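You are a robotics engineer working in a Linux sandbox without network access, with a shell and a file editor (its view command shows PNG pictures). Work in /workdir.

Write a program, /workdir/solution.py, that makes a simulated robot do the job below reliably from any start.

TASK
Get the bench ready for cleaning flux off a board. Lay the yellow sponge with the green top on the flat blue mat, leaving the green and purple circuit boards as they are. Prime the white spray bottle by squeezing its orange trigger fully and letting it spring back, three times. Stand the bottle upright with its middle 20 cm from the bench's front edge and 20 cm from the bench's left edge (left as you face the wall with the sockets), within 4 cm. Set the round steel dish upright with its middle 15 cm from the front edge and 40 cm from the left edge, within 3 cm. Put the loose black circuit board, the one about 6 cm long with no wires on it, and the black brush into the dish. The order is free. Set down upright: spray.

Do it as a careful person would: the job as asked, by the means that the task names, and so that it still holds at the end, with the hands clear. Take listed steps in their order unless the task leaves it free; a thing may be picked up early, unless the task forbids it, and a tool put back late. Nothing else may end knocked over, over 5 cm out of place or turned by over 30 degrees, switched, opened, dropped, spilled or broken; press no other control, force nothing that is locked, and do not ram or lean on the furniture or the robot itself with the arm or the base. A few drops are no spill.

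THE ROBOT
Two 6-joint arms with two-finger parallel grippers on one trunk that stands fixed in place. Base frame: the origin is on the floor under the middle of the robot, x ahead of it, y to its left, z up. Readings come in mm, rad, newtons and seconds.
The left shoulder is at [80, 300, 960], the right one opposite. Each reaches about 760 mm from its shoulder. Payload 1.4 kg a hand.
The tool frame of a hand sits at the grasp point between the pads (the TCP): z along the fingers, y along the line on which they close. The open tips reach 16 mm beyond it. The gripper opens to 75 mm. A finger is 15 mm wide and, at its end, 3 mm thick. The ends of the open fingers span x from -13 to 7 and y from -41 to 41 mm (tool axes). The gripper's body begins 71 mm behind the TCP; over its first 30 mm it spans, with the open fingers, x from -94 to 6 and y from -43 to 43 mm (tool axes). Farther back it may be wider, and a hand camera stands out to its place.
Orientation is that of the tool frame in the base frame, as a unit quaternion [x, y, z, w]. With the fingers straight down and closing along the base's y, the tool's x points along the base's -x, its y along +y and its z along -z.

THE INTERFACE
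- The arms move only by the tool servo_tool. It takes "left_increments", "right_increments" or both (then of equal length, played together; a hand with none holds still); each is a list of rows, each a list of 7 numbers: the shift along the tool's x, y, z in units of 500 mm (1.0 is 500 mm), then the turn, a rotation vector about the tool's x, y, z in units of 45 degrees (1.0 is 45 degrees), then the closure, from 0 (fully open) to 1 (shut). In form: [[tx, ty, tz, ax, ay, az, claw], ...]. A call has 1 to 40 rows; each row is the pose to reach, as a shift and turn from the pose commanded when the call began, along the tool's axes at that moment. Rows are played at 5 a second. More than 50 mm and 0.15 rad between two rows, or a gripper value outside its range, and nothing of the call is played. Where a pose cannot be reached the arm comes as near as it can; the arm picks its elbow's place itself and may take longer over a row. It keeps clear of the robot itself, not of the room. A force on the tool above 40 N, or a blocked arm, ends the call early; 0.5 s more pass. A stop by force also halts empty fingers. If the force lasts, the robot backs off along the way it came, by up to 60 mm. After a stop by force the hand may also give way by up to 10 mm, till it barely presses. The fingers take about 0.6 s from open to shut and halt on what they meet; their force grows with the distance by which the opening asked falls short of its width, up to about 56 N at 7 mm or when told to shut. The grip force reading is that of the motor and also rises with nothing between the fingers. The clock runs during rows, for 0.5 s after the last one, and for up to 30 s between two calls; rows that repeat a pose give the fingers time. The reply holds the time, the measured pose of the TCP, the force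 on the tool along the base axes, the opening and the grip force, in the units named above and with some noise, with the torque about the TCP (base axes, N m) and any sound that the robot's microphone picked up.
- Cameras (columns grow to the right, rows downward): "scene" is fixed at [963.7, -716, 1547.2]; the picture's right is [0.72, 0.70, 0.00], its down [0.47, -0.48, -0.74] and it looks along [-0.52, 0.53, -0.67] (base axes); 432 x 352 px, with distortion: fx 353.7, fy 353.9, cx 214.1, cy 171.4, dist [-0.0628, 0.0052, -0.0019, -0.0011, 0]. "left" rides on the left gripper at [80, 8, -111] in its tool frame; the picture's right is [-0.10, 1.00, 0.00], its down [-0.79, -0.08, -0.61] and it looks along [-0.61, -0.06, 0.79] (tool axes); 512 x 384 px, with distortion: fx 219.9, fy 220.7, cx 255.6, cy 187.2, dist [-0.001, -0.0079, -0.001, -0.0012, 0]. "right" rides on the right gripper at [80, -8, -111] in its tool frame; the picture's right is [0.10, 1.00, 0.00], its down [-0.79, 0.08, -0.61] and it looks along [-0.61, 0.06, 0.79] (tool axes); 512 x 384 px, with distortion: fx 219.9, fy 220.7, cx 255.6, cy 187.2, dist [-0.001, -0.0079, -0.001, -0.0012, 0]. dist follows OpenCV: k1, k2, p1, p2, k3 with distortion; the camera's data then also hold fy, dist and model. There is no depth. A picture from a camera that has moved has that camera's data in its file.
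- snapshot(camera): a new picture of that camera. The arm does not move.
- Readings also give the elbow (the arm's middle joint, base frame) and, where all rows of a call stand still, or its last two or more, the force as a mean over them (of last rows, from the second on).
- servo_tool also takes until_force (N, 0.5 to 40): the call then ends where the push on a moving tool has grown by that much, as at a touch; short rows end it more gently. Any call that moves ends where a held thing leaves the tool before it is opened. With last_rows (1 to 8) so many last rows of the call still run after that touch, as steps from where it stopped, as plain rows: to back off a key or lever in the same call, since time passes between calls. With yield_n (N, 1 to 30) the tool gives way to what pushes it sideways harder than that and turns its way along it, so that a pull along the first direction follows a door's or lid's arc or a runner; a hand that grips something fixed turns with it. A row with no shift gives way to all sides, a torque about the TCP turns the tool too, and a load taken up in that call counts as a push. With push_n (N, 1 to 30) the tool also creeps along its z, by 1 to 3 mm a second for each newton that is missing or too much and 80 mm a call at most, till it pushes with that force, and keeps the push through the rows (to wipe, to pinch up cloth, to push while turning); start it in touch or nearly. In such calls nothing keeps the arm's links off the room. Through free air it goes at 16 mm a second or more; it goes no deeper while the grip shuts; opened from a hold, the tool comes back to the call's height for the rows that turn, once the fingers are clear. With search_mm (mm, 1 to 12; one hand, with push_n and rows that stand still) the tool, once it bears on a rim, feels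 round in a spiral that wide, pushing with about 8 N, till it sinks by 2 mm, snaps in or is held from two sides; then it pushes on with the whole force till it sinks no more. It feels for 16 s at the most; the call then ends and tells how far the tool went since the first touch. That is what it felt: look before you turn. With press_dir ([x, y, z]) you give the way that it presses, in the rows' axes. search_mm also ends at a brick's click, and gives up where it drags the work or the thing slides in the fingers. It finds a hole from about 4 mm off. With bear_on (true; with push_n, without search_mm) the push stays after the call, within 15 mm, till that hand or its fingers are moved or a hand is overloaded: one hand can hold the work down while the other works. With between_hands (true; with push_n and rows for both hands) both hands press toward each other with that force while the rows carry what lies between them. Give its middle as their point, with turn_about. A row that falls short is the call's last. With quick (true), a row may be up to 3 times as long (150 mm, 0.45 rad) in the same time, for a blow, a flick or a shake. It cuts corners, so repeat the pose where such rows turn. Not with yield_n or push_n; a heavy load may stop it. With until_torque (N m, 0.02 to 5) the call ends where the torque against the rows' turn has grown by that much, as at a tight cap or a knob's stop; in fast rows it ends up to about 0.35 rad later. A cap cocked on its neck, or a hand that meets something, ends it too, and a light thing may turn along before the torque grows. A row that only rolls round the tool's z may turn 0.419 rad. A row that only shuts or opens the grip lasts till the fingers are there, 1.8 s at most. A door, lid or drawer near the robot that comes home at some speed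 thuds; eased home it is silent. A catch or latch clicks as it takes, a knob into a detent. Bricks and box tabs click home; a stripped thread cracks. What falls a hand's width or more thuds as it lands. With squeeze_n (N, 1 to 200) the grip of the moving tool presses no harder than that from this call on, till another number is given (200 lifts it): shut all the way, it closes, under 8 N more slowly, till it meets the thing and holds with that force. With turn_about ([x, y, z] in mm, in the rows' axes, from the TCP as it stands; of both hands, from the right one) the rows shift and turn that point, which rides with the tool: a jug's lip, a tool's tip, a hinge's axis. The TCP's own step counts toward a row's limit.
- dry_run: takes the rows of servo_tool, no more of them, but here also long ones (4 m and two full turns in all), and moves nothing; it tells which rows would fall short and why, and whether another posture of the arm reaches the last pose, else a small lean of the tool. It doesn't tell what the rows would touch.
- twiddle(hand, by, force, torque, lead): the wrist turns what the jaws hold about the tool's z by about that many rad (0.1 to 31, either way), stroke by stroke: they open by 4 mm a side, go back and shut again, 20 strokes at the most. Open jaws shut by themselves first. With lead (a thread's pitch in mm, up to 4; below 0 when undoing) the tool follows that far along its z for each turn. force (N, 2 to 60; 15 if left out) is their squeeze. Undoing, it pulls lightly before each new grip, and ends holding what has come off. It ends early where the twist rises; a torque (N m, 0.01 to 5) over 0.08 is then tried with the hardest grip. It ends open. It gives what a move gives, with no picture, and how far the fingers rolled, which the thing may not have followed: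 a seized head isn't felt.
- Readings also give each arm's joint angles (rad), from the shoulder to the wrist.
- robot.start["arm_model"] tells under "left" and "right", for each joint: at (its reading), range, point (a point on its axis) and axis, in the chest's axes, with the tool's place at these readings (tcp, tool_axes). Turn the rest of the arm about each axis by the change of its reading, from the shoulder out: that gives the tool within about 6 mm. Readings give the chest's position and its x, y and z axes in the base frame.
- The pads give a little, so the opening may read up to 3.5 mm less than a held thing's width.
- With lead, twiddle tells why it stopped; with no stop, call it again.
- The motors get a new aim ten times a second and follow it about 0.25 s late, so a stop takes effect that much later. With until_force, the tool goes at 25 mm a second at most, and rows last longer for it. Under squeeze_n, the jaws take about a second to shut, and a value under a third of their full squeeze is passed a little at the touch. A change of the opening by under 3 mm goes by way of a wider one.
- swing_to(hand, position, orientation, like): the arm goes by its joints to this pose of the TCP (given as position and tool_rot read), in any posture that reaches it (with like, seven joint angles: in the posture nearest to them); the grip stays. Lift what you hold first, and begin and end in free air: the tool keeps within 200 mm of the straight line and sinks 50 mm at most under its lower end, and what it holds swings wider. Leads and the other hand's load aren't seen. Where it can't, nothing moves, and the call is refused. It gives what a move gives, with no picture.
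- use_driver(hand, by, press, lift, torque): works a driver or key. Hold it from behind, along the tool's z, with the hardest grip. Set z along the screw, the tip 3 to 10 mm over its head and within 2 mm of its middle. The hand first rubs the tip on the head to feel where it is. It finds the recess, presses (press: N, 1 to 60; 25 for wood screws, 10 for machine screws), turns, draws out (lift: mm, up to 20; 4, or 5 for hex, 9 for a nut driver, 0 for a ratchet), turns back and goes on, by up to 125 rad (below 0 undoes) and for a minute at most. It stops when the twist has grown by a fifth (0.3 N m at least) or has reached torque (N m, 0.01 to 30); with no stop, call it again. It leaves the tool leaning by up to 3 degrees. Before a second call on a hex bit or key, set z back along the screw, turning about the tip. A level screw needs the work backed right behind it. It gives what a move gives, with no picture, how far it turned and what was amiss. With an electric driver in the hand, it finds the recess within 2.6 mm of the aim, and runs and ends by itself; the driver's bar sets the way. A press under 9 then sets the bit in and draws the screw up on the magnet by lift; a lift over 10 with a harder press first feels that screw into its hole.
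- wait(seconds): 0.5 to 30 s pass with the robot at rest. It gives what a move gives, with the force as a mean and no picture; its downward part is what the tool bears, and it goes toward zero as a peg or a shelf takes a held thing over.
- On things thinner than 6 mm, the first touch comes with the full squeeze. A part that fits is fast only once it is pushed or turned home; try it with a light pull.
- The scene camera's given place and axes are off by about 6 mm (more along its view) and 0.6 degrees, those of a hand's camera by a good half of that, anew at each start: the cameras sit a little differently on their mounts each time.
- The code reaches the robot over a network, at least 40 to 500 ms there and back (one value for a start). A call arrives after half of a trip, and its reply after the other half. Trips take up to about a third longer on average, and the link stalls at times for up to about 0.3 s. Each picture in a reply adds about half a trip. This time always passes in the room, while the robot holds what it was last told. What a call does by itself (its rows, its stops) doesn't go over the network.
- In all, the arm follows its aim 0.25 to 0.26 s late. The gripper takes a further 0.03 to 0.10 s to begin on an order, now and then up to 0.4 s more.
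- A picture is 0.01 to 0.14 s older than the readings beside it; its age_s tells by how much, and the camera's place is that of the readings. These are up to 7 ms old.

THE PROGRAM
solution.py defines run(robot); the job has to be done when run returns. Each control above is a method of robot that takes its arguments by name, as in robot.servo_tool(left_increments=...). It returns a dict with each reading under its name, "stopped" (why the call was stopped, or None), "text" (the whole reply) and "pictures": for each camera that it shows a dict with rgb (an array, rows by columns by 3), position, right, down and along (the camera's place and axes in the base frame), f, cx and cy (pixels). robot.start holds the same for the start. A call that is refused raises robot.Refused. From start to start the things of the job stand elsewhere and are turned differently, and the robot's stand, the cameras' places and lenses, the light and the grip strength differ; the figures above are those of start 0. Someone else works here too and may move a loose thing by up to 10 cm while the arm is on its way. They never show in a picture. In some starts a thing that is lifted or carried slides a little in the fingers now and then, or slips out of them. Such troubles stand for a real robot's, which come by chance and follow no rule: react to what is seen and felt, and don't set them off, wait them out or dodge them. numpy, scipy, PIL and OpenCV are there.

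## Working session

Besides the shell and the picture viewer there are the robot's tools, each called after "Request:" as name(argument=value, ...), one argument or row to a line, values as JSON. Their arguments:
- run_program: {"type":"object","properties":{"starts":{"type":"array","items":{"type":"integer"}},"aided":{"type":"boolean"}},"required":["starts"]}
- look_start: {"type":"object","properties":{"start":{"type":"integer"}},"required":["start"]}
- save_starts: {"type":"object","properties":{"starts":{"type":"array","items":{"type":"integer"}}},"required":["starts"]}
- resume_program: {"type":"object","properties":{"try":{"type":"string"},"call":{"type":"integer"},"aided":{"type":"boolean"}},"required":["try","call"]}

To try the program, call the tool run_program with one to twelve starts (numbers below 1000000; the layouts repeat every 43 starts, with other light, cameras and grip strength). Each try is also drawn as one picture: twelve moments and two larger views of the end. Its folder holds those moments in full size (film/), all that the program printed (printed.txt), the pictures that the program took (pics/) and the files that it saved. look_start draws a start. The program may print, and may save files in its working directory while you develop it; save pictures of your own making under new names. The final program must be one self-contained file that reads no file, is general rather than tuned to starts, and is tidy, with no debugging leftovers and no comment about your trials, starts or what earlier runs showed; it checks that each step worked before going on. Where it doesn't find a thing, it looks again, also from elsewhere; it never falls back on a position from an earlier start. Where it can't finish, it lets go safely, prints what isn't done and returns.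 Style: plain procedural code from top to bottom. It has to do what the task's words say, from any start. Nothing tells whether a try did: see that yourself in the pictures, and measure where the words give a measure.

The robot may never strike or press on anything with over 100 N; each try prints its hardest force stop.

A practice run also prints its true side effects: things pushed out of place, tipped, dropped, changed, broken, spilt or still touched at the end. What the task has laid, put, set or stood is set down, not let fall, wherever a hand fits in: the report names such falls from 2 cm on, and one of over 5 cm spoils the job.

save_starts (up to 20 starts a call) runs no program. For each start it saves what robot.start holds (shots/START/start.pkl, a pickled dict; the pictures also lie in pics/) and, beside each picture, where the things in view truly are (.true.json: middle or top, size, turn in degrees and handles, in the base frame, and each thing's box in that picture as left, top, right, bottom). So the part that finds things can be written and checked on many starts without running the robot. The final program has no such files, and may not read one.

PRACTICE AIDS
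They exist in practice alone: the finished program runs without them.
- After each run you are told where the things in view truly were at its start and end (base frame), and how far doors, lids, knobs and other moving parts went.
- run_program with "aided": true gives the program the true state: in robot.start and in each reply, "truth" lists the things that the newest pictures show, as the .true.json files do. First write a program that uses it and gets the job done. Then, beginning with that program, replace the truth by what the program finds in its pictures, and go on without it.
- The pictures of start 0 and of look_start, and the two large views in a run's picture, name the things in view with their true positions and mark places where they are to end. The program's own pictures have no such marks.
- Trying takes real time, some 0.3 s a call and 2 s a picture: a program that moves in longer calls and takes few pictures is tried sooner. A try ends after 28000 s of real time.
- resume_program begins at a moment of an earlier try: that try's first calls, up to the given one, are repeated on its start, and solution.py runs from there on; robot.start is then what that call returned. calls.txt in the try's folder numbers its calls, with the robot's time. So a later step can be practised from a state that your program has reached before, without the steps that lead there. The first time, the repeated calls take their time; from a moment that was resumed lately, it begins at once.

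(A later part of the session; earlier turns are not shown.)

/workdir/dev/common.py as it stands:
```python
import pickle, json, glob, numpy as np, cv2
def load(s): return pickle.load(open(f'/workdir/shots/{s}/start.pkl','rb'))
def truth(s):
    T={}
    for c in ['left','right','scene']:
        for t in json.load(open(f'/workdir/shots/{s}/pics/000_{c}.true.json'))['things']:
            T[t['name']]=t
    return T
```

View /workdir/dev/m0.png

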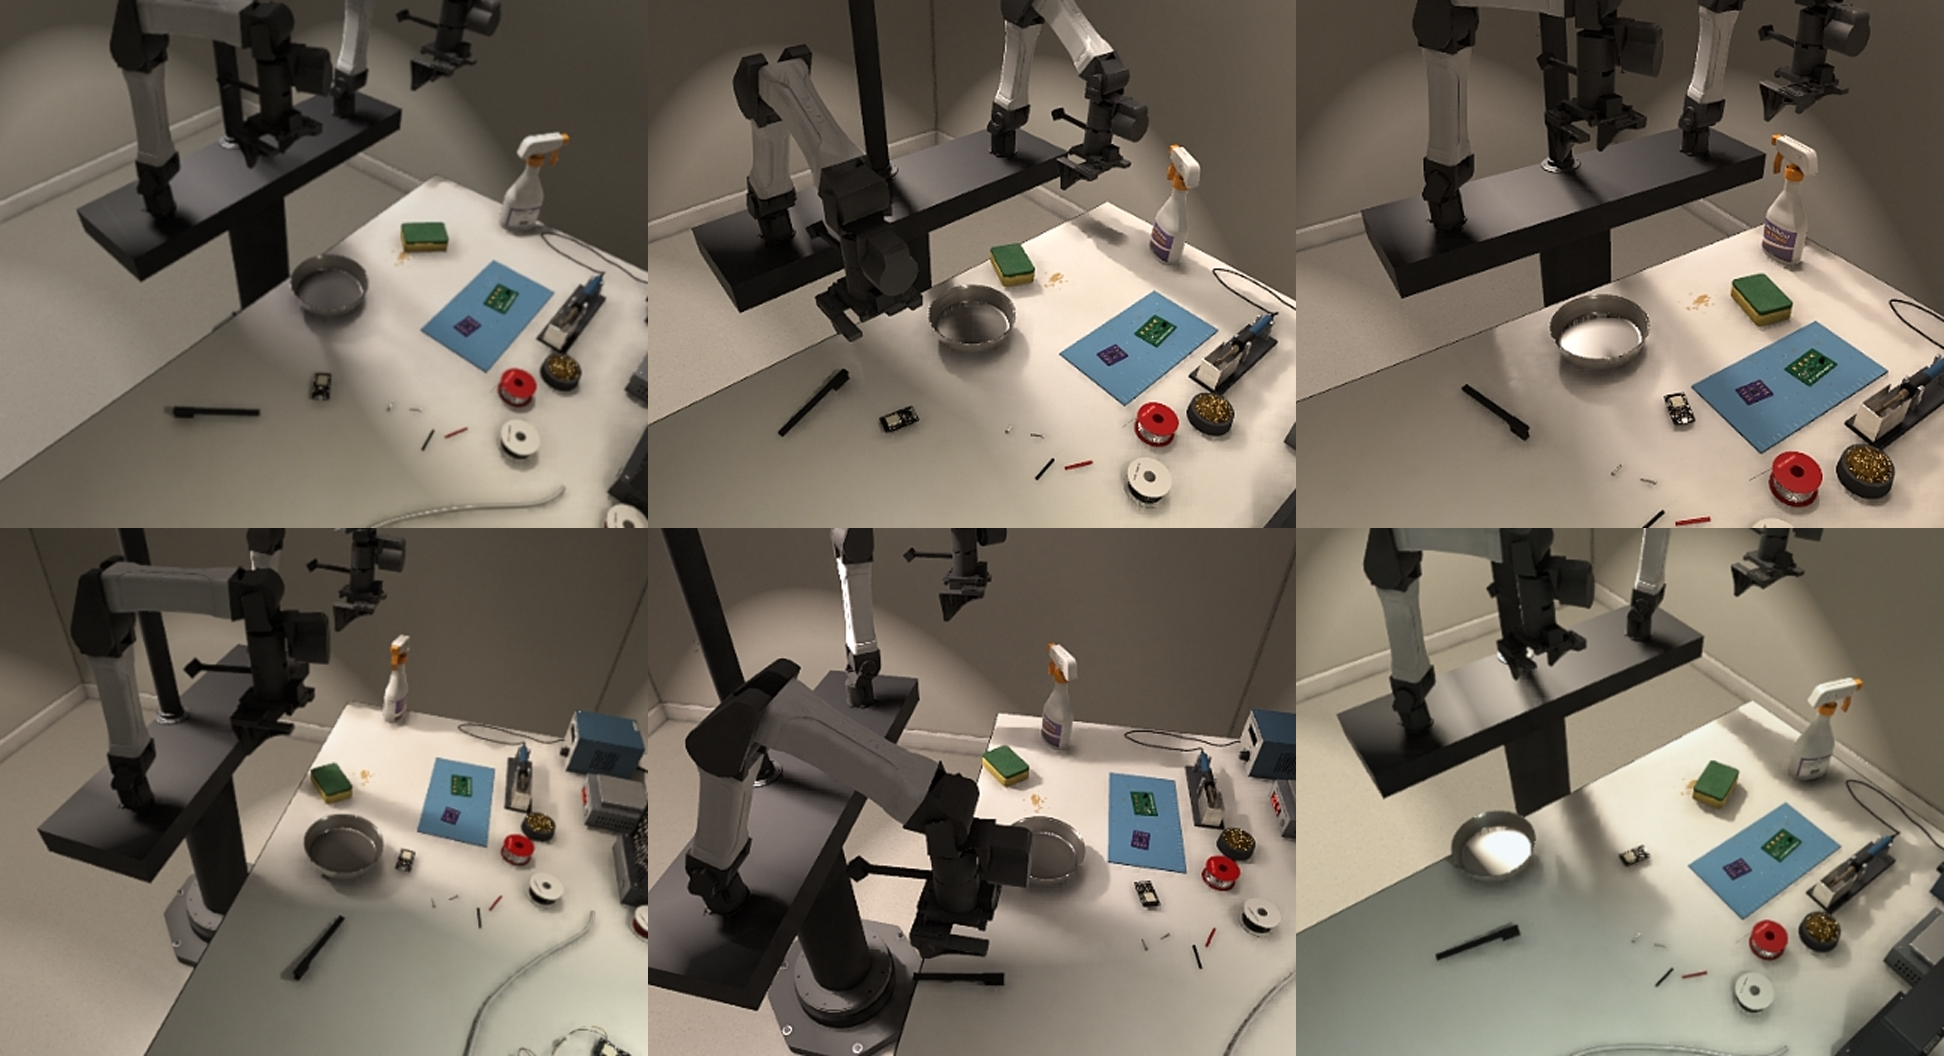

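View /workdir/dev/m6.png

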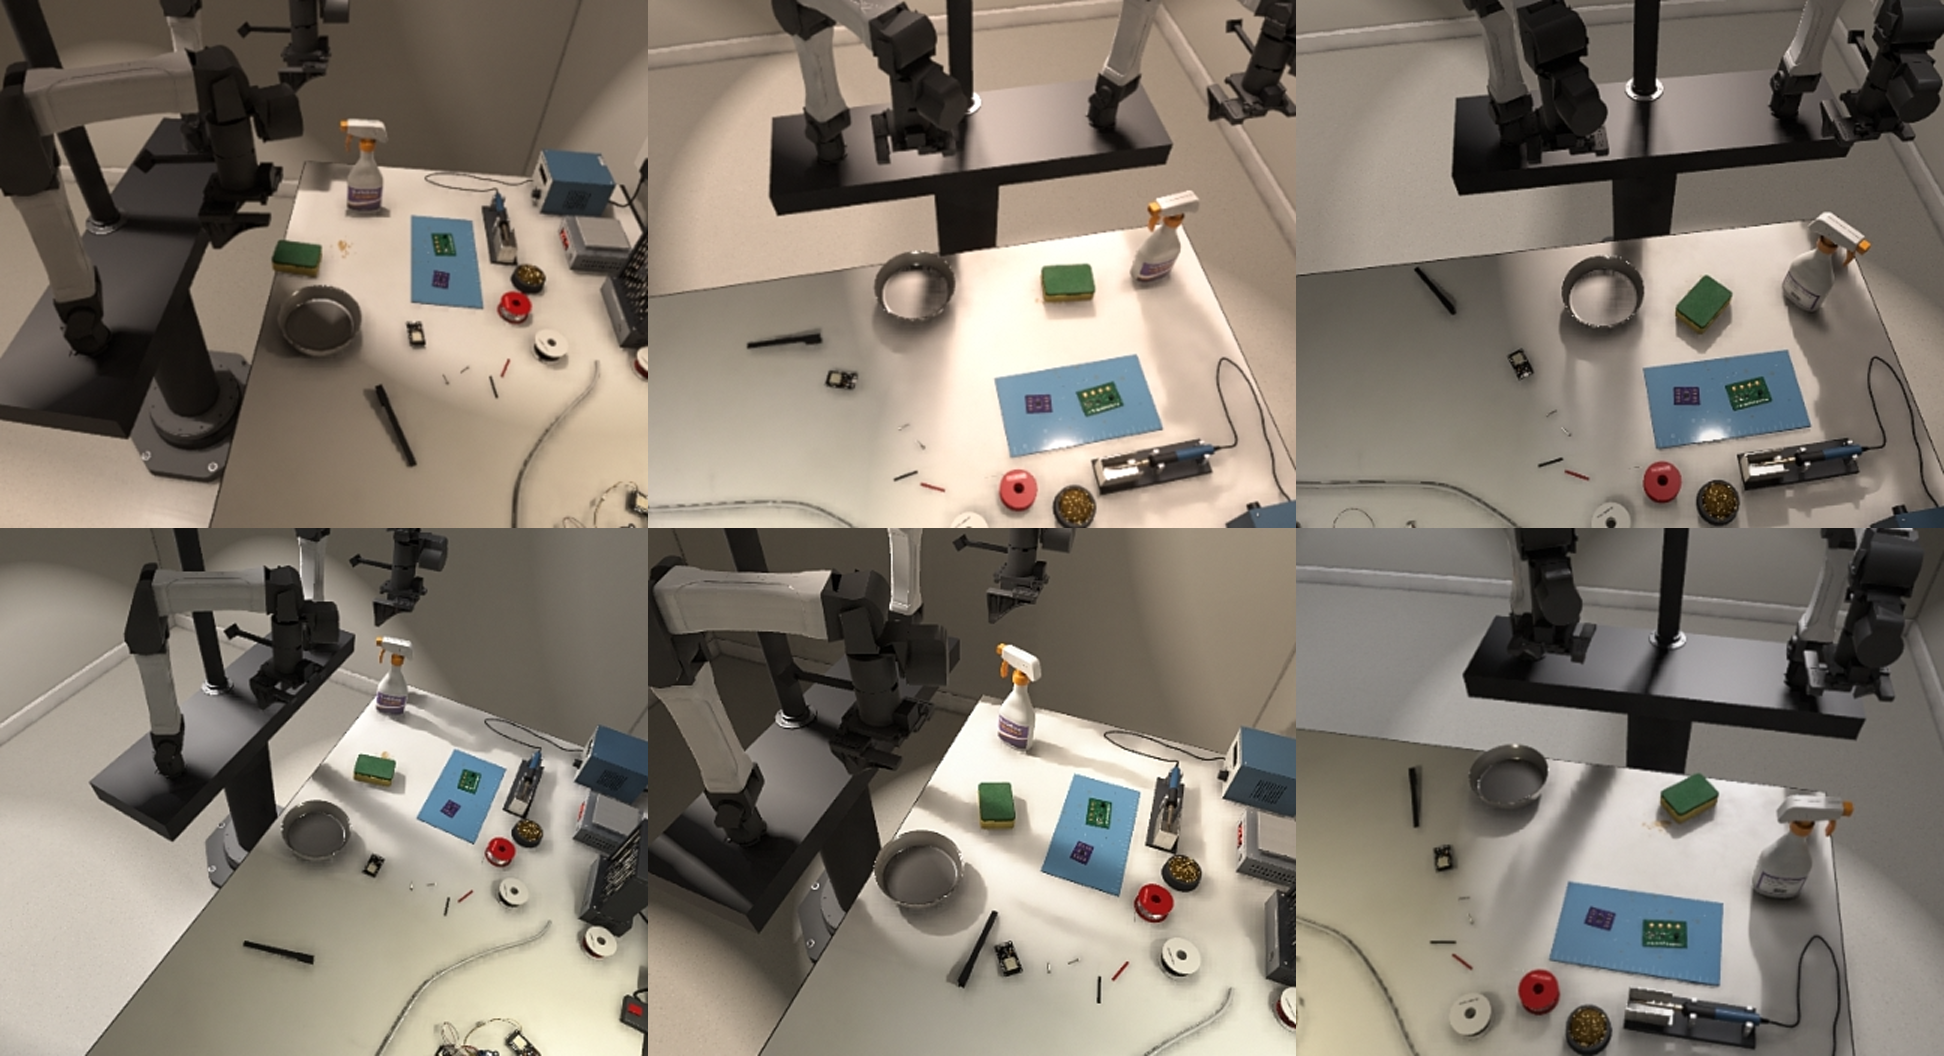

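View /workdir/dev/m12.png

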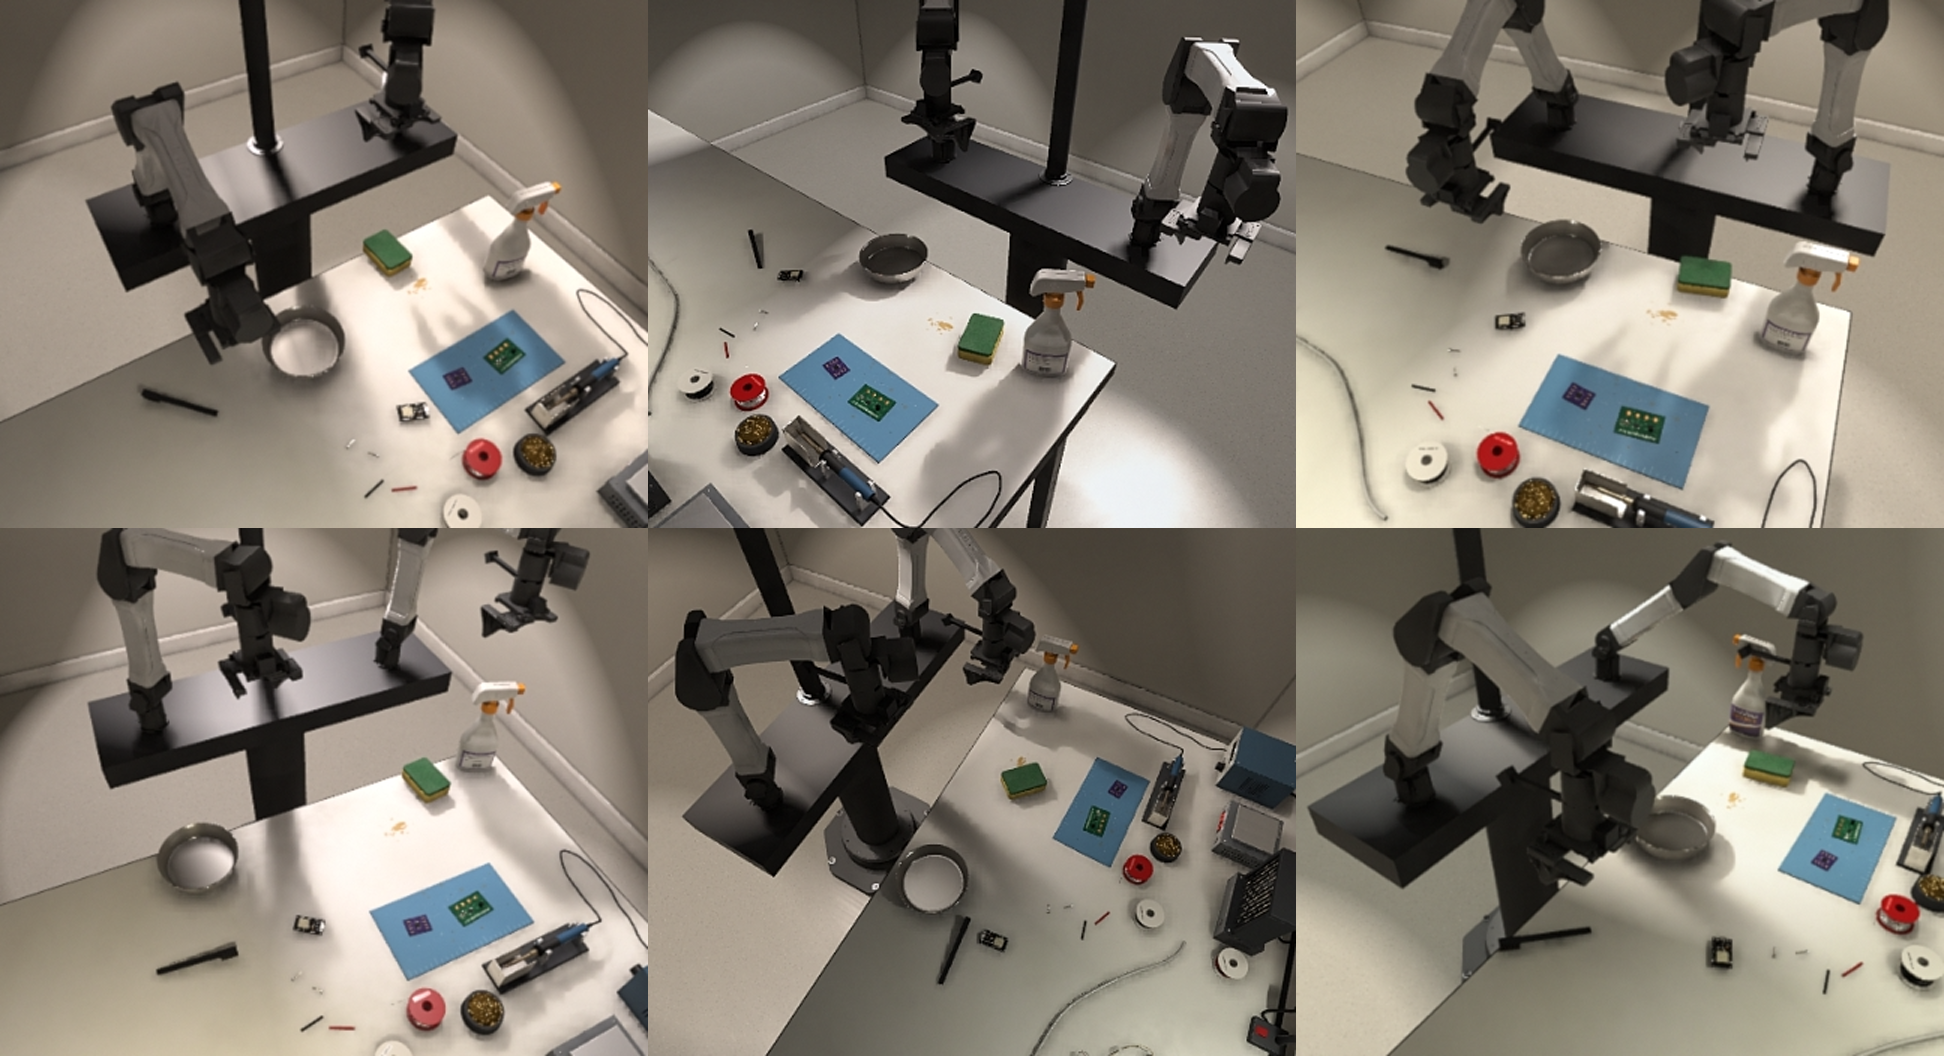

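View /workdir/dev/m18.png

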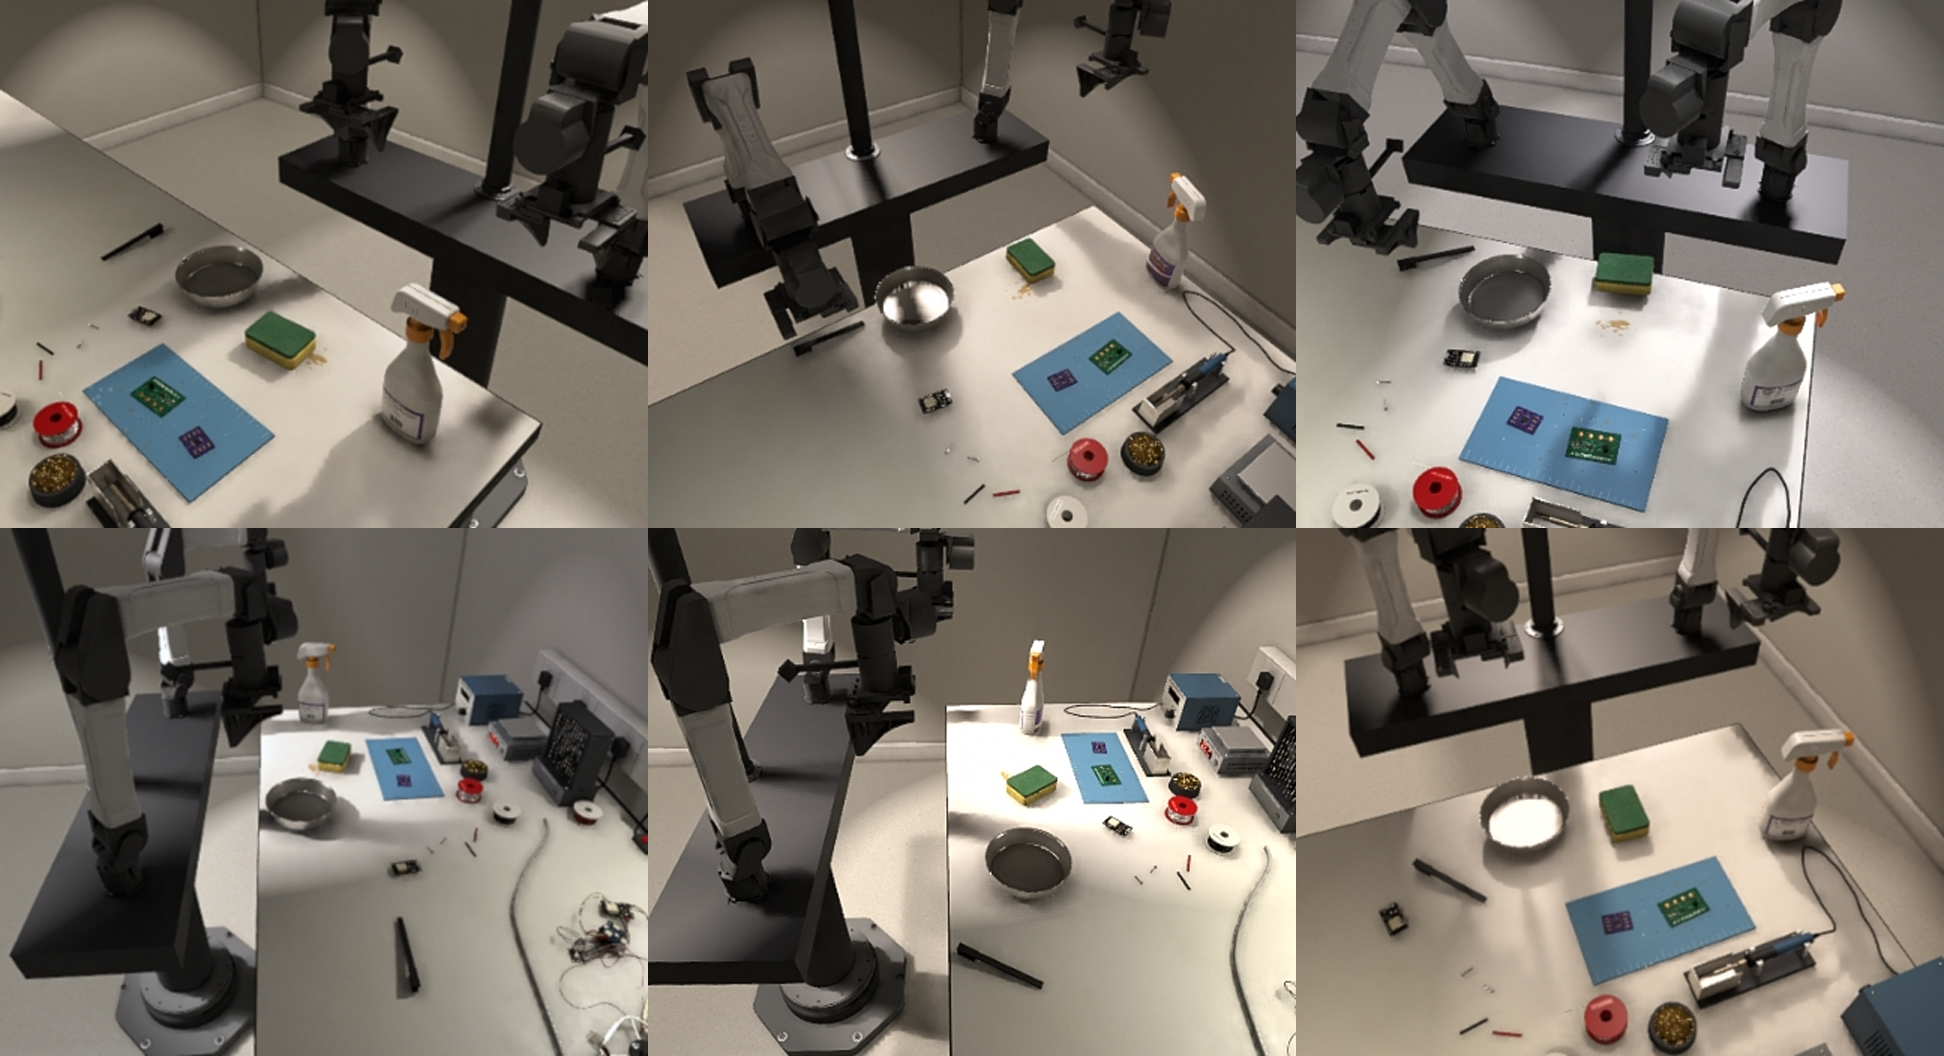

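```bash
cd /workdir; python3 - <<'E'
import sys; sys.path.insert(0,'dev')
from common import *
seen=set()
for s in range(30):
    T=truth(s)
    for n,t in T.items():
        if n not in seen:
            seen.add(n); print(s,t)
print()
for s in range(30):
    T=truth(s)
    m=T['blue heat-proof board']['centre']
    print(s,[ (n[:5],np.subtract(T[n]['centre'],m),T[n]['yaw']) for n in ['green power board','purple pasted board'] if n in T], T['flux brush']['tilt'], T['flux brush']['foot_top_z'], T['sponge']['corners'])
E
```

```text
0 {'name': 'sponge', 'centre': [513.0, 57.0, 816.0], 'corners': [[566.0, 67.0, 817.0], [523.0, 110.0, 803.0], [460.0, 46.0, 803.0], [503.0, 4.0, 803.0]], 'top_z': 832.0, 'box': [267, 148, 299, 168]}
0 {'name': 'blue heat-proof board', 'centre': [725.0, -20.0, 802.0], 'size': [260.0, 140.0, 4.0], 'yaw': -90.0, 'tilt': 0, 'foot_top_z': [800.0, 804.0], 'box': [280, 173, 370, 249]}
0 {'name': 'flux remover spray', 'centre': [636.0, 261.0, 912.0], 'size': [99.0, 52.0, 225.0], 'yaw': -128.0, 'tilt': 0, 'foot_top_z': [800.0, 1025.0], 'box': [332, 88, 380, 154]}
0 {'name': 'flux remover spray trigger', 'centre': [655.0, 285.0, 980.0], 'handles': [[659.0, 290.0, 975.0]], 'moves': 'turns', 'axis': [-0.79, 0.61, 0.0], 'pivot': [653.0, 281.0, 1003.0], 'now': -0.0, 'shut_open': [0.0, 20.0], 'box': [366, 98, 373, 111]}
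0 {'name': 'bench left corner', 'top': [550.0, 70.0, 800.0], 'size': [400.0, 280.0], 'yaw': -90.0}
0 {'name': 'parts dish', 'centre': [473.0, -199.0, 821.0], 'size': [150.0, 146.0, 42.0], 'yaw': 140.0, 'tilt': 0, 'foot_top_z': [800.0, 842.0], 'box': [193, 170, 246, 211]}
0 {'name': 'spare controller board', 'centre': [611.0, -364.0, 806.0], 'size': [52.0, 29.0, 13.0], 'yaw': -51.0, 'tilt': 0, 'foot_top_z': [800.0, 813.0], 'box': [208, 249, 221, 267]}
0 {'name': 'flux brush', 'centre': [524.0, -516.0, 805.0], 'size': [136.0, 12.0, 18.0], 'yaw': -134.0, 'tilt': 7, 'foot_top_z': [788.0, 822.0], 'box': [115, 270, 173, 279]}
1 {'name': 'M3 screw', 'centre': [665.0, -214.0, 803.0], 'size': [5.0, 19.0, 5.0], 'yaw': -160.0, 'tilt': 1, 'foot_top_z': [800.0, 805.0]}
1 {'name': 'black shrink sleeve', 'centre': [745.0, -220.0, 802.0], 'size': [5.0, 40.0, 4.0], 'yaw': 10.0, 'tilt': 0, 'foot_top_z': [800.0, 804.0], 'box': [258, 305, 271, 320]}
1 {'name': 'red shrink sleeve', 'centre': [770.0, -180.0, 802.0], 'size': [5.0, 40.0, 4.0], 'yaw': -25.0, 'tilt': 0, 'foot_top_z': [800.0, 804.0], 'box': [278, 307, 296, 313]}
1 {'name': 'green power board', 'centre': [675.0, 120.0, 809.0], 'size': [70.0, 46.0, 11.0], 'yaw': -84.0, 'tilt': 0, 'foot_top_z': [804.0, 815.0], 'box': [324, 210, 353, 232]}
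1 {'name': 'purple pasted board', 'centre': [665.0, 15.0, 806.0], 'size': [44.0, 32.0, 3.0], 'yaw': -98.0, 'tilt': 0, 'foot_top_z': [804.0, 807.0], 'box': [299, 229, 320, 244]}
17 {'name': 'iron cord', 'centre': [805.0, 352.0, 806.0], 'corners': [[953.0, 359.0, 820.0], [702.0, 374.0, 802.0], [693.0, 356.0, 802.0], [850.0, 275.0, 840.0]], 'top_z': 841.0, 'box': [377, 156, 442, 178]}
17 {'name': 'soldering iron', 'centre': [850.0, 174.0, 840.0], 'size': [172.0, 21.0, 21.0], 'yaw': -90.0, 'tilt': 3, 'foot_top_z': [829.0, 851.0], 'box': [416, 177, 431, 214]}
17 {'name': 'iron stand', 'centre': [850.0, 170.0, 825.0], 'size': [186.0, 56.0, 50.0], 'yaw': -90.0, 'tilt': 0, 'foot_top_z': [800.0, 850.0], 'box': [399, 179, 434, 232]}
20 {'name': 'motor driver board', 'centre': [786.0, -473.0, 804.0], 'size': [21.0, 23.0, 9.0], 'yaw': -12.0, 'tilt': 0, 'foot_top_z': [800.0, 809.0]}
20 {'name': 'solder reel', 'centre': [750.0, -61.0, 814.0], 'size': [79.0, 58.0, 28.0], 'yaw': -90.0, 'tilt': 0, 'foot_top_z': [800.0, 828.0], 'box': [77, 308, 111, 347]}
20 {'name': 'black wire spool', 'centre': [800.0, -135.0, 814.0], 'size': [58.0, 58.0, 28.0], 'yaw': -65.0, 'tilt': 0, 'foot_top_z': [800.0, 828.0], 'box': [24, 322, 60, 356]}

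0 [] 7 [788.0, 822.0] [[566.0, 67.0, 817.0], [523.0, 110.0, 803.0], [460.0, 46.0, 803.0], [503.0, 4.0, 803.0]]
1 [('green', array([ 0., 40.,  7.]), -84.0), ('purpl', array([-10., -65.,   4.]), -98.0)] 7 [788.0, 822.0] [[439.0, 50.0, 803.0], [357.0, 85.0, 803.0], [333.0, 30.0, 803.0], [415.0, -5.0, 817.0]]
2 [] 7 [788.0, 822.0] [[576.0, 82.0, 817.0], [488.0, 102.0, 829.0], [474.0, 44.0, 817.0], [562.0, 23.0, 803.0]]
3 [('purpl', array([-10., -65.,   4.]), -98.0)] 7 [788.0, 822.0] [[451.0, -91.0, 803.0], [392.0, -24.0, 829.0], [347.0, -64.0, 803.0], [406.0, -130.0, 803.0]]
4 [] 7 [787.0, 822.0] [[484.0, 160.0, 803.0], [424.0, 226.0, 803.0], [380.0, 186.0, 803.0], [440.0, 120.0, 817.0]]
5 [] 7 [788.0, 822.0] [[590.0, 92.0, 803.0], [553.0, 174.0, 817.0], [498.0, 150.0, 803.0], [535.0, 68.0, 803.0]]
6 [] 7 [788.0, 822.0] [[416.0, 7.0, 803.0], [326.0, 13.0, 803.0], [322.0, -47.0, 817.0], [412.0, -53.0, 829.0]]
7 [] 7 [788.0, 822.0] [[480.0, 164.0, 829.0], [420.0, 171.0, 803.0], [410.0, 82.0, 803.0], [470.0, 75.0, 817.0]]
8 [] 7 [788.0, 822.0] [[554.0, 13.0, 803.0], [495.0, 80.0, 803.0], [450.0, 41.0, 817.0], [509.0, -27.0, 829.0]]
9 [] 7 [788.0, 822.0] [[512.0, -44.0, 817.0], [496.0, 14.0, 803.0], [410.0, -10.0, 803.0], [426.0, -68.0, 803.0]]
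10 [('purpl', array([-10., -65.,   4.]), -98.0)] 7 [788.0, 822.0] [[479.0, -74.0, 803.0], [443.0, 8.0, 803.0], [389.0, -16.0, 803.0], [425.0, -98.0, 829.0]]
11 [] 7 [788.0, 822.0] [[452.0, 73.0, 803.0], [393.0, 140.0, 803.0], [348.0, 101.0, 817.0], [407.0, 33.0, 829.0]]
12 [('purpl', array([-10., -65.,   4.]), -98.0)] 7 [788.0, 822.0] [[410.0, 46.0, 829.0], [407.0, 106.0, 803.0], [318.0, 102.0, 829.0], [321.0, 42.0, 817.0]]
13 [] 7 [788.0, 822.0] [[553.0, 167.0, 803.0], [531.0, 223.0, 803.0], [447.0, 191.0, 829.0], [469.0, 135.0, 803.0]]
14 [('purpl', array([-10., -65.,   4.]), -98.0)] 7 [788.0, 822.0] [[399.0, 94.0, 803.0], [381.0, 182.0, 829.0], [323.0, 170.0, 803.0], [341.0, 82.0, 803.0]]
15 [] 7 [788.0, 822.0] [[476.0, 176.0, 803.0], [470.0, 235.0, 803.0], [380.0, 226.0, 829.0], [386.0, 167.0, 803.0]]
16 [] 7 [788.0, 822.0] [[592.0, 49.0, 829.0], [548.0, 90.0, 817.0], [486.0, 25.0, 803.0], [530.0, -16.0, 817.0]]
17 [('green', array([ 0., 40.,  7.]), -84.0), ('purpl', array([-10., -65.,   4.]), -98.0)] 7 [788.0, 822.0] [[582.0, 184.0, 817.0], [572.0, 243.0, 803.0], [484.0, 228.0, 803.0], [494.0, 169.0, 803.0]]
18 [] 7 [788.0, 822.0] [[566.0, -53.0, 803.0], [551.0, 36.0, 803.0], [492.0, 26.0, 803.0], [507.0, -62.0, 817.0]]
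19 [] 7 [788.0, 822.0] [[505.0, 170.0, 803.0], [416.0, 174.0, 817.0], [413.0, 114.0, 803.0], [503.0, 110.0, 803.0]]
20 [('green', array([ 0., 40.,  7.]), -84.0), ('purpl', array([-10., -65.,   4.]), -98.0)] 7 [788.0, 822.0] [[347.0, 37.0, 803.0], [333.0, 125.0, 817.0], [273.0, 115.0, 803.0], [288.0, 27.0, 803.0]]
21 [('purpl', array([-10., -65.,   4.]), -98.0)] 7 [788.0, 822.0] [[507.0, 146.0, 803.0], [451.0, 167.0, 803.0], [419.0, 84.0, 817.0], [475.0, 62.0, 803.0]]
22 [] 7 [788.0, 822.0] [[611.0, -9.0, 803.0], [577.0, 40.0, 817.0], [503.0, -11.0, 829.0], [537.0, -60.0, 817.0]]
23 [] 7 [788.0, 822.0] [[525.0, 22.0, 803.0], [435.0, 25.0, 803.0], [433.0, -34.0, 803.0], [523.0, -38.0, 817.0]]
24 [('green', array([ 0., 40.,  7.]), -84.0)] 7 [788.0, 822.0] [[600.0, 39.0, 803.0], [530.0, 95.0, 803.0], [492.0, 49.0, 803.0], [562.0, -8.0, 829.0]]
25 [] 7 [788.0, 822.0] [[508.0, 146.0, 817.0], [439.0, 204.0, 829.0], [400.0, 158.0, 803.0], [469.0, 100.0, 803.0]]
26 [] 7 [788.0, 822.0] [[571.0, 49.0, 829.0], [524.0, 87.0, 803.0], [468.0, 17.0, 803.0], [514.0, -21.0, 803.0]]
27 [('green', array([ 0., 40.,  7.]), -84.0), ('purpl', array([-10., -65.,   4.]), -98.0)] 7 [788.0, 822.0] [[446.0, 127.0, 829.0], [387.0, 137.0, 803.0], [372.0, 49.0, 803.0], [431.0, 39.0, 817.0]]
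28 [] 7 [788.0, 822.0] [[449.0, 60.0, 803.0], [405.0, 139.0, 803.0], [353.0, 110.0, 817.0], [397.0, 31.0, 829.0]]
29 [] 7 [788.0, 822.0] [[481.0, 42.0, 803.0], [481.0, 132.0, 829.0], [421.0, 132.0, 803.0], [421.0, 42.0, 803.0]]
```

```bash
cd /workdir; cat > dev/kin0.py <<'E'
import sys; sys.path.insert(0,'/workdir/dev')
from common import *
from scipy.spatial.transform import Rotation as Rot
np.set_printoptions(precision=2,suppress=True,linewidth=200)
def home(m,qh):
    P=np.array(m['point'],float);A=np.array(m['axis'],float);tcp=np.array(m['tcp'],float);R=np.array(m['tool_axes'],float).T
    for i in range(7):
        if i==2: continue
        r=Rot.from_rotvec(A[i]/np.linalg.norm(A[i])*(qh[i]-m['at'][i])).as_matrix()
        o=P[i].copy()
        P[i+1:]=(P[i+1:]-o)@r.T+o;A[i+1:]=A[i+1:]@r.T;tcp=r@(tcp-o)+o;R=r@R
    return P,A,tcp,R
for s in [0,1,17,20]:
    d=load(s)
    for h in ['left','right']:
        P,A,t,R=home(d['arm_model'][h],[0,0,0,np.pi/2,np.pi/2,np.pi/2,0])
        print(s,h,P.ravel(),t); print(np.round(A,3).ravel(),np.round(R,4).ravel())
E
python3 dev/kin0.py
```

```text
0 left [ 60.   300.   -40.9   80.   299.93   0.    80.   299.93   0.    80.02 299.94 263.98 324.96 299.94 323.99 364.52 299.99 249.99 324.97 300.02 214.68] [280.96 299.97  83.71]
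[ 0.  0. -1.  0.  1.  0.  0.  0.  0.  0.  1.  0.  0.  1.  0.  1. -0.  0. -0.  0.  1.] [-1. -0.  0. -0.  1. -0. -0. -0. -1.]
0 right [  60.   -300.    -40.9    80.   -300.02    0.     80.   -300.02    0.     80.02 -300.01  263.98  325.01 -299.93  323.97  364.55 -299.98  249.95  325.03 -299.99  214.67] [ 280.97 -299.98   83.66]
[ 0.  0.  1.  0.  1.  0.  0.  0.  0.  0.  1. -0.  0.  1.  0. -1.  0.  0. -0. -0. -1.] [-1. -0. -0. -0.  1. -0.  0.  0. -1.]
1 left [ 60.   300.   -40.9   80.   300.02   0.    80.   300.02   0.    80.01 299.96 264.01 325.   299.99 323.93 364.52 300.02 249.93 325.04 299.99 214.62] [281.02 299.98  83.63]
[ 0.  0. -1. -0.  1.  0.  0.  0.  0. -0.  1. -0. -0.  1.  0.  1.  0. -0.  0.  0.  1.] [-1. -0. -0. -0.  1. -0.  0. -0. -1.]
1 right [  60.   -300.    -40.9    80.   -300.02   -0.     80.   -300.02   -0.     79.99 -299.95  264.04  325.01 -300.01  323.98  364.56 -299.95  250.    324.99 -300.02  214.68] [ 280.97 -299.99   83.68]
[ 0.  0.  1. -0.  1.  0.  0.  0.  0. -0.  1. -0. -0.  1. -0. -1. -0.  0. -0. -0. -1.] [-1. -0. -0. -0.  1. -0.  0.  0. -1.]
17 left [ 60.   300.   -40.9   80.   300.01   0.    80.   300.01   0.    79.94 299.96 264.   324.96 300.04 324.02 364.46 299.96 249.99 324.97 299.98 214.72] [280.95 300.02  83.68]
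[ 0.  0. -1. -0.  1.  0.  0.  0.  0. -0.  1. -0. -0.  1. -0.  1. -0.  0. -0.  0.  1.] [-1. -0.  0. -0.  1. -0. -0. -0. -1.]
17 right [  60.   -300.    -40.9    80.   -299.94    0.     80.   -299.94    0.     80.01 -299.97  264.04  325.03 -300.01  323.94  364.56 -299.98  249.95  325.08 -299.97  214.64] [ 280.99 -299.96   83.74]
[ 0.  0.  1. -0.  1.  0.  0.  0.  0. -0.  1. -0. -0.  1. -0. -1. -0.  0. -0.  0. -1.] [-1.  0. -0.  0.  1.  0.  0.  0. -1.]
20 left [ 60.   300.   -40.9   80.04 299.95   0.    80.04 299.95   0.    79.95 299.95 264.   324.99 300.02 323.97 364.53 300.01 250.01 324.96 300.01 214.66] [280.97 299.99  83.72]
[ 0.  0. -1. -0.  1.  0.  0.  0.  0. -0.  1. -0. -0.  1.  0.  1.  0. -0. -0.  0.  1.] [-1. -0.  0. -0.  1. -0. -0. -0. -1.]
20 right [  60.   -300.    -40.9    80.   -300.      0.     80.   -300.      0.     80.01 -300.01  264.04  324.96 -299.98  323.94  364.55 -299.98  249.97  324.99 -299.95  214.64] [ 280.99 -299.97   83.7 ]
[ 0.  0.  1. -0.  1.  0.  0.  0.  0. -0.  1.  0. -0.  1.  0. -1. -0. -0.  0.  0. -1.] [-1.  0.  0. -0.  1.  0. -0.  0. -1.]
```

```bash
cd /workdir; cat > dev/base.py <<'E'
import numpy as np
import cv2
import pickle
from scipy.spatial.transform import Rotation as Rot
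np.set_printoptions(precision=1, suppress=True, linewidth=200)

SIDE = {"left": -1.0, "right": 1.0}
Q_LOW = np.array([-2.583, -1.536, 0.035, -1.536, 0.035, -2.059])
Q_HIGH = np.array([3.019, 2.059, 3.054, 1.536, 3.107, 2.059])
UPPER, FORE, FORE_BEND = 264.0, np.hypot(245.0, 60.0), np.arctan2(60.0, 245.0)
WRIST = 74.0
TOOL = np.array([44.0, 0.0, 166.3])
DOWN = np.diag([-1.0, 1.0, -1.0])

def rx(a): c, s = np.cos(a), np.sin(a); return np.array([[1, 0, 0], [0, c, -s], [0, s, c]])
def ry(a): c, s = np.cos(a), np.sin(a); return np.array([[c, 0, s], [0, 1, 0], [-s, 0, c]])
def rz(a): c, s = np.cos(a), np.sin(a); return np.array([[c, -s, 0], [s, c, 0], [0, 0, 1]])
def root(hand): return np.array([60.0, -300.0 * SIDE[hand], 960.0])

def fk(hand, q):
    s = SIDE[hand]
    A = rz(s * q[0])
    j2 = root(hand) + A @ [20.0, 0, 0]
    j3 = j2 + A @ ry(q[1]) @ [0, 0, UPPER]
    j4 = j3 + A @ ry(q[1] + q[2] - FORE_BEND) @ [0, 0, FORE]
    L = A @ ry(q[1] + q[2] + q[3] - np.pi)
    w = j4 + L @ [0, 0, -WRIST]
    R = L @ rx(-s * (q[4] - np.pi / 2)) @ rz(-s * q[5]) @ DOWN
    return w + R @ TOOL, R, (j2, j3, j4, w, L)

def ik(hand, p, R):
    s = SIDE[hand]
    w = np.asarray(p) - R @ TOOL - root(hand)
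    az = np.arctan2(w[1], w[0])
    M = rz(-az) @ R @ DOWN
    b = -np.arcsin(np.clip(M[1, 2], -1, 1))
    phi = np.arctan2(M[0, 2], M[2, 2])
    c = np.arctan2(M[1, 0], M[1, 1])
    r = np.hypot(w[0], w[1]) - 20.0 + WRIST * np.sin(phi)
    z = w[2] + WRIST * np.cos(phi)
    d = np.hypot(r, z)
    spare = UPPER + FORE - d
    bend = np.arccos(np.clip((d * d - UPPER ** 2 - FORE ** 2) / (2 * UPPER * FORE), -1, 1))
    q2 = np.arctan2(r, z) - np.arctan2(FORE * np.sin(bend), UPPER + FORE * np.cos(bend))
    q3 = bend + FORE_BEND
    q = np.array([s * az, q2, q3, phi + np.pi - q2 - q3, np.pi / 2 - s * b, -s * c])
    return q, spare, min((q - Q_LOW).min(), (Q_HIGH - q).min())

def aim(az, tilt, roll=0.0):
    return rz(az) @ ry(-tilt) @ DOWN @ rz(roll)

S = {"cmd": {}, "grip": {"left": 0.0, "right": 0.0}, "last": None, "log": []}

def pose(hand, r=None):
    r = r or S["last"]
    return np.array(r[hand + "_position"], float), Rot.from_quat(r[hand + "_tool_rot"]).as_matrix()

def joints(hand, r=None):
    r = r or S["last"]
    return np.delete(np.array(r[hand + "_joint angles"], float), 2)

def begin(robot):
    S["robot"] = robot
    S["last"] = robot.start
    for h in SIDE:
        S["cmd"][h] = pose(h)

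def play(hand, poses, grip=None, **kw):
    if grip is not None: S["grip"][hand] = grip
    for k in range(0, len(poses), 40):
        p0, R0 = S["cmd"][hand]
        part = poses[k:k + 40]
        rows = [[*map(float, R0.T @ (p - p0) / 500), *map(float, Rot.from_matrix(R0.T @ R).as_rotvec() / (np.pi / 4)), S["grip"][hand]] for p, R in part]
        r = S["robot"].servo_tool(**{hand + "_increments": rows}, **kw)
        S["last"] = r
        S["cmd"][hand] = part[-1]
        if r["stopped"]:
            print("STOP", r["stopped"])
            S["cmd"][hand] = pose(hand)
            break
    return r

def line(a, b, step=40.0, turn=0.12):
    v = Rot.from_matrix(a[1].T @ b[1]).as_rotvec()
    n = int(max(1, np.ceil(np.linalg.norm(b[0] - a[0]) / step), np.ceil(np.linalg.norm(v) / turn)))
    return [(a[0] + (b[0] - a[0]) * k / n, a[1] @ Rot.from_rotvec(v * k / n).as_matrix()) for k in range(1, n + 1)]

def move(hand, p, R, grip=None, step=40.0, hold=1, **kw):
    ps = line(S["cmd"][hand], (np.array(p, float), R), step)
    return play(hand, ps + ps[-1:] * hold, grip, **kw)

def jmove(hand, p, R, grip=None, hold=1):
    qa = ik(hand, *S["cmd"][hand])[0]; qb, sp, mg = ik(hand, p, R)
    if sp < 0 or mg < 0: print("unreachable", p, sp, mg, qb)
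    n = 1
    while True:
        ps = [fk(hand, qa + (qb - qa) * k / n)[:2] for k in range(n + 1)]
        if all(np.linalg.norm(a[0] - b[0]) < 45 and Rot.from_matrix(a[1].T @ b[1]).magnitude() < 0.14 for a, b in zip(ps, ps[1:])): break
        n += 1
    return play(hand, ps[1:] + ps[-1:] * hold, grip)

def err(hand):
    p, R = pose(hand); pc, Rc = S["cmd"][hand]
    return p - pc, np.degrees(Rot.from_matrix(R @ Rc.T).as_rotvec())

def snap(cam, tag=""):
    r = S["robot"].snapshot(camera=cam)
    S["log"].append((tag, cam, r, dict(S["last"]), dict(S["cmd"])))
    return r["pictures"][cam]

def dump():
    pickle.dump(S["log"], open("log.pkl", "wb"))
E
cat > dev/e1.py <<'E'
def run(robot):
    begin(robot)
    print(robot.start.keys()); print(robot.start.get('truth'))
    for h in SIDE:
        print(h, pose(h)[0], fk(h, joints(h))[0], ik(h,*pose(h)), joints(h))
    r = move("right", [300,-300,1030], aim(0,0.2))
    print(r["text"]); print(r.keys(), r["pictures"].keys())
    print(err("right"))
    for g in [0,0.25,0.5,0.75,1.0,0]:
        r = move("right", *S["cmd"]["right"], grip=g, hold=4)
        print(g, r["right_grip_width"], r["right_gripper_force"], pose("right")[0], pose("right")[1].T@(pose("right")[0]-fk("right",joints("right"))[0]))
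        snap("right", f"g{g}")
    print(S["log"][-1][2]["text"], S["log"][-1][2].keys())
    for p,az,t,ro in [((450,-250,1000),0.3,0.5,0),((520,-150,1000),0.4,0.8,0),((600,-100,950),0.4,0.8,0),((450,-100,950),0.5,0.2,0),((450,-100,950),0.5,0.2,1.2),((450,-100,950),0.5,0.2,-1.2),((500,-50,1000),0.6,1.5,0),((480,-300,950),0,0,0),((480,-300,950),0,0,1.57)]:
        r = jmove("right", np.array(p,float), aim(az,t,ro))
        print(p, err("right"), r["right_force"], r["t"])
        snap("right","view"); snap("scene","view")
    dump()
E
cat dev/base.py dev/e1.py > solution.py
```

```text
(no output)
```

Request:
run_program(
  starts=[0],
  aided=true,
)

```text
start 0: the program ran to its end; ended at 51 s after 40 calls; force stops 0; side effects: none; picture: runs/004_start0/film.png
truly, at the start (base frame, mm): sponge middle [513.0, 57.0, 816.0]; blue heat-proof board middle [725.0, -20.0, 802.0], turned -90.0 degrees; flux remover spray middle [636.0, 261.0, 912.0], turned -128.0 degrees; flux remover spray trigger middle [655.0, 285.0, 980.0], turned to -0.0 degrees (shut 0.0, open 20.0); bench left corner top [550.0, 70.0, 800.0], turned -90.0 degrees; parts dish middle [473.0, -199.0, 821.0], turned 140.0 degrees; spare controller board middle [611.0, -364.0, 806.0], turned -51.0 degrees; flux brush middle [524.0, -516.0, 805.0], turned -134.0 degrees
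truly, at the end (base frame, mm): sponge middle [513.0, 57.0, 816.0]; blue heat-proof board middle [725.0, -20.0, 802.0], turned -90.0 degrees; flux remover spray middle [636.0, 261.0, 912.0], turned -128.0 degrees; flux remover spray trigger middle [655.0, 285.0, 980.0], turned to -0.0 degrees (shut 0.0, open 20.0); bench left corner top [550.0, 70.0, 800.0], turned -90.0 degrees; parts dish middle [473.0, -199.0, 821.0], turned 140.0 degrees; spare controller board middle [611.0, -364.0, 806.0], turned -51.0 degrees; flux brush middle [524.0, -516.0, 805.0], turned -134.0 degrees; M3 screw middle [714.0, -314.0, 803.0], turned -160.0 degrees; M3 screw middle [749.0, -291.0, 803.0], turned -50.0 degrees; black shrink sleeve middle [795.0, -320.0, 802.0], turned 10.0 degrees; purple pasted board middle [715.0, -85.0, 806.0], turned -98.0 degrees; red shrink sleeve middle [820.0, -280.0, 802.0], turned -25.0 degrees; solder reel middle [850.0, -161.0, 814.0], turned -90.0 degrees; green power board middle [725.0, 20.0, 809.0], turned -84.0 degrees; black wire spool middle [900.0, -235.0, 814.0], turned -65.0 degrees
truly, parts that move: flux remover spray trigger turns from 0 (shut) to 20 (open) degrees: -0 at the start, -0 to -0 on the way, -0 at the end
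ce: [0.1, -0.1, -1.2]
left_moment: [0.0, -0.03, 0.04]
left_grip_width: 75.0
left_gripper_force: 0.2
left_joint angles: [-0.003, 0.086, 0.0, 1.527, 1.517, 1.562, -0.003]
left_elbow: [105.1, 303.5, 1223.1]
right_position: [299.7, -299.6, 1031.4]
right_tool_rot: [0.001, 0.995, -0.004, 0.099]
right_force: [0.9, 0.2, 1.0]
right_moment: [-0.03, -0.01, 0.02]
right_grip_width: 75.0
right_gripper_force: 0.1
right_joint angles: [0.007, -0.117, 0.0, 1.714, 1.347, 1.58, 0.009]
right_elbow: [48.5, -300.0, 1220.8]
right joints allow a turn about the tool's z of: [2.094, -2.094]
chest position: [0.1, -0.0, 960.0]
chest axes: [[1.0, 0.0, 0.0], [0.0, 1.0, 0.0], [0.0, 0.0, 1.0]]
dict_keys(['stopped', 'text', 't', 'left_position', 'left_tool_rot', 'left_force', 'left_moment', 'left_grip_width', 'left_gripper_force', 'left_joint angles', 'left_elbow', 'right_position', 'right_tool_rot', 'right_force', 'right_moment', 'right_grip_width', 'right_gripper_force', 'right_joint angles', 'right_elbow', "right joints allow a turn about the tool's z of", 'chest position', 'chest axes', 'truth', 'pictures']) dict_keys([])
(array([-0.3,  0.4,  1.4]), array([-0.4,  0.1, -0.2]))
0 75.0 0.0 [ 299.7 -299.6 1031.4] [ 0.  -0.1  0.1]
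0.25 55.9 0.1 [ 299.6 -299.4 1031.3] [-0.1 -0.3  0.2]
0.5 38.1 0.1 [ 299.5 -299.3 1031.1] [-0.  -0.5  0.3]
0.75 18.9 0.1 [ 299.4 -299.4 1031.1] [-0.2 -0.4  0.1]
1.0 0.0 43.0 [ 299.4 -299.3 1031. ] [-0.1 -0.   0.2]
0 74.9 0.1 [ 299.7 -299.1 1031. ] [ 0.1 -0.1  0.2]
taken dict_keys(['stopped', 'text', 'taken', 'truth', 'pictures'])
(450, -250, 1000) (array([-3.6, -1.6, -0.1]), array([ 0.2,  0.1, -0.4])) [-0.7, 1.5, -0.7] 18.8
(520, -150, 1000) (array([-2. , -2.1,  1.9]), array([-0.1,  0.1, -0. ])) [0.1, 1.0, 1.2] 21.4
(600, -100, 950) (array([-1.7, -4. ,  2.9]), array([-0.3,  0.4,  0.3])) [-6.6, -2.5, -1.1] 23.9
(450, -100, 950) (array([-1.4, -2.9, -3.1]), array([-0. ,  0.6,  0.2])) [-2.9, -2.2, -1.4] 26.9
(450, -100, 950) (array([ 0.2,  0.9, -4.1]), array([-0.3,  0.5,  0.3])) [3.2, 2.2, 1.3] 30.7
(450, -100, 950) (array([ 0.1, -0.2, -4.4]), array([ 0. ,  0.7, -0.3])) [4.3, 3.2, 1.5] 36.3
(500, -50, 1000) (array([-0.6,  1. , -3.8]), array([-0.3,  0.5, -0.2])) [3.3, 2.3, -1.2] 40.9
unreachable [ 480. -300.  950.] 16.065905409369122 -0.017092861472286502 [ 0.   0.8  0.7  1.6  1.6 -0. ]
(480, -300, 950) (array([-1.7,  0.4,  1.9]), array([ 0.2, -0.8,  0.3])) [-3.5, 0.9, 0.0] 45.2
(480, -300, 950) (array([ 0. ,  1.5, -4.5]), array([0.1, 0.7, 0.4])) [5.9, -0.5, 1.5] 49.6
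```

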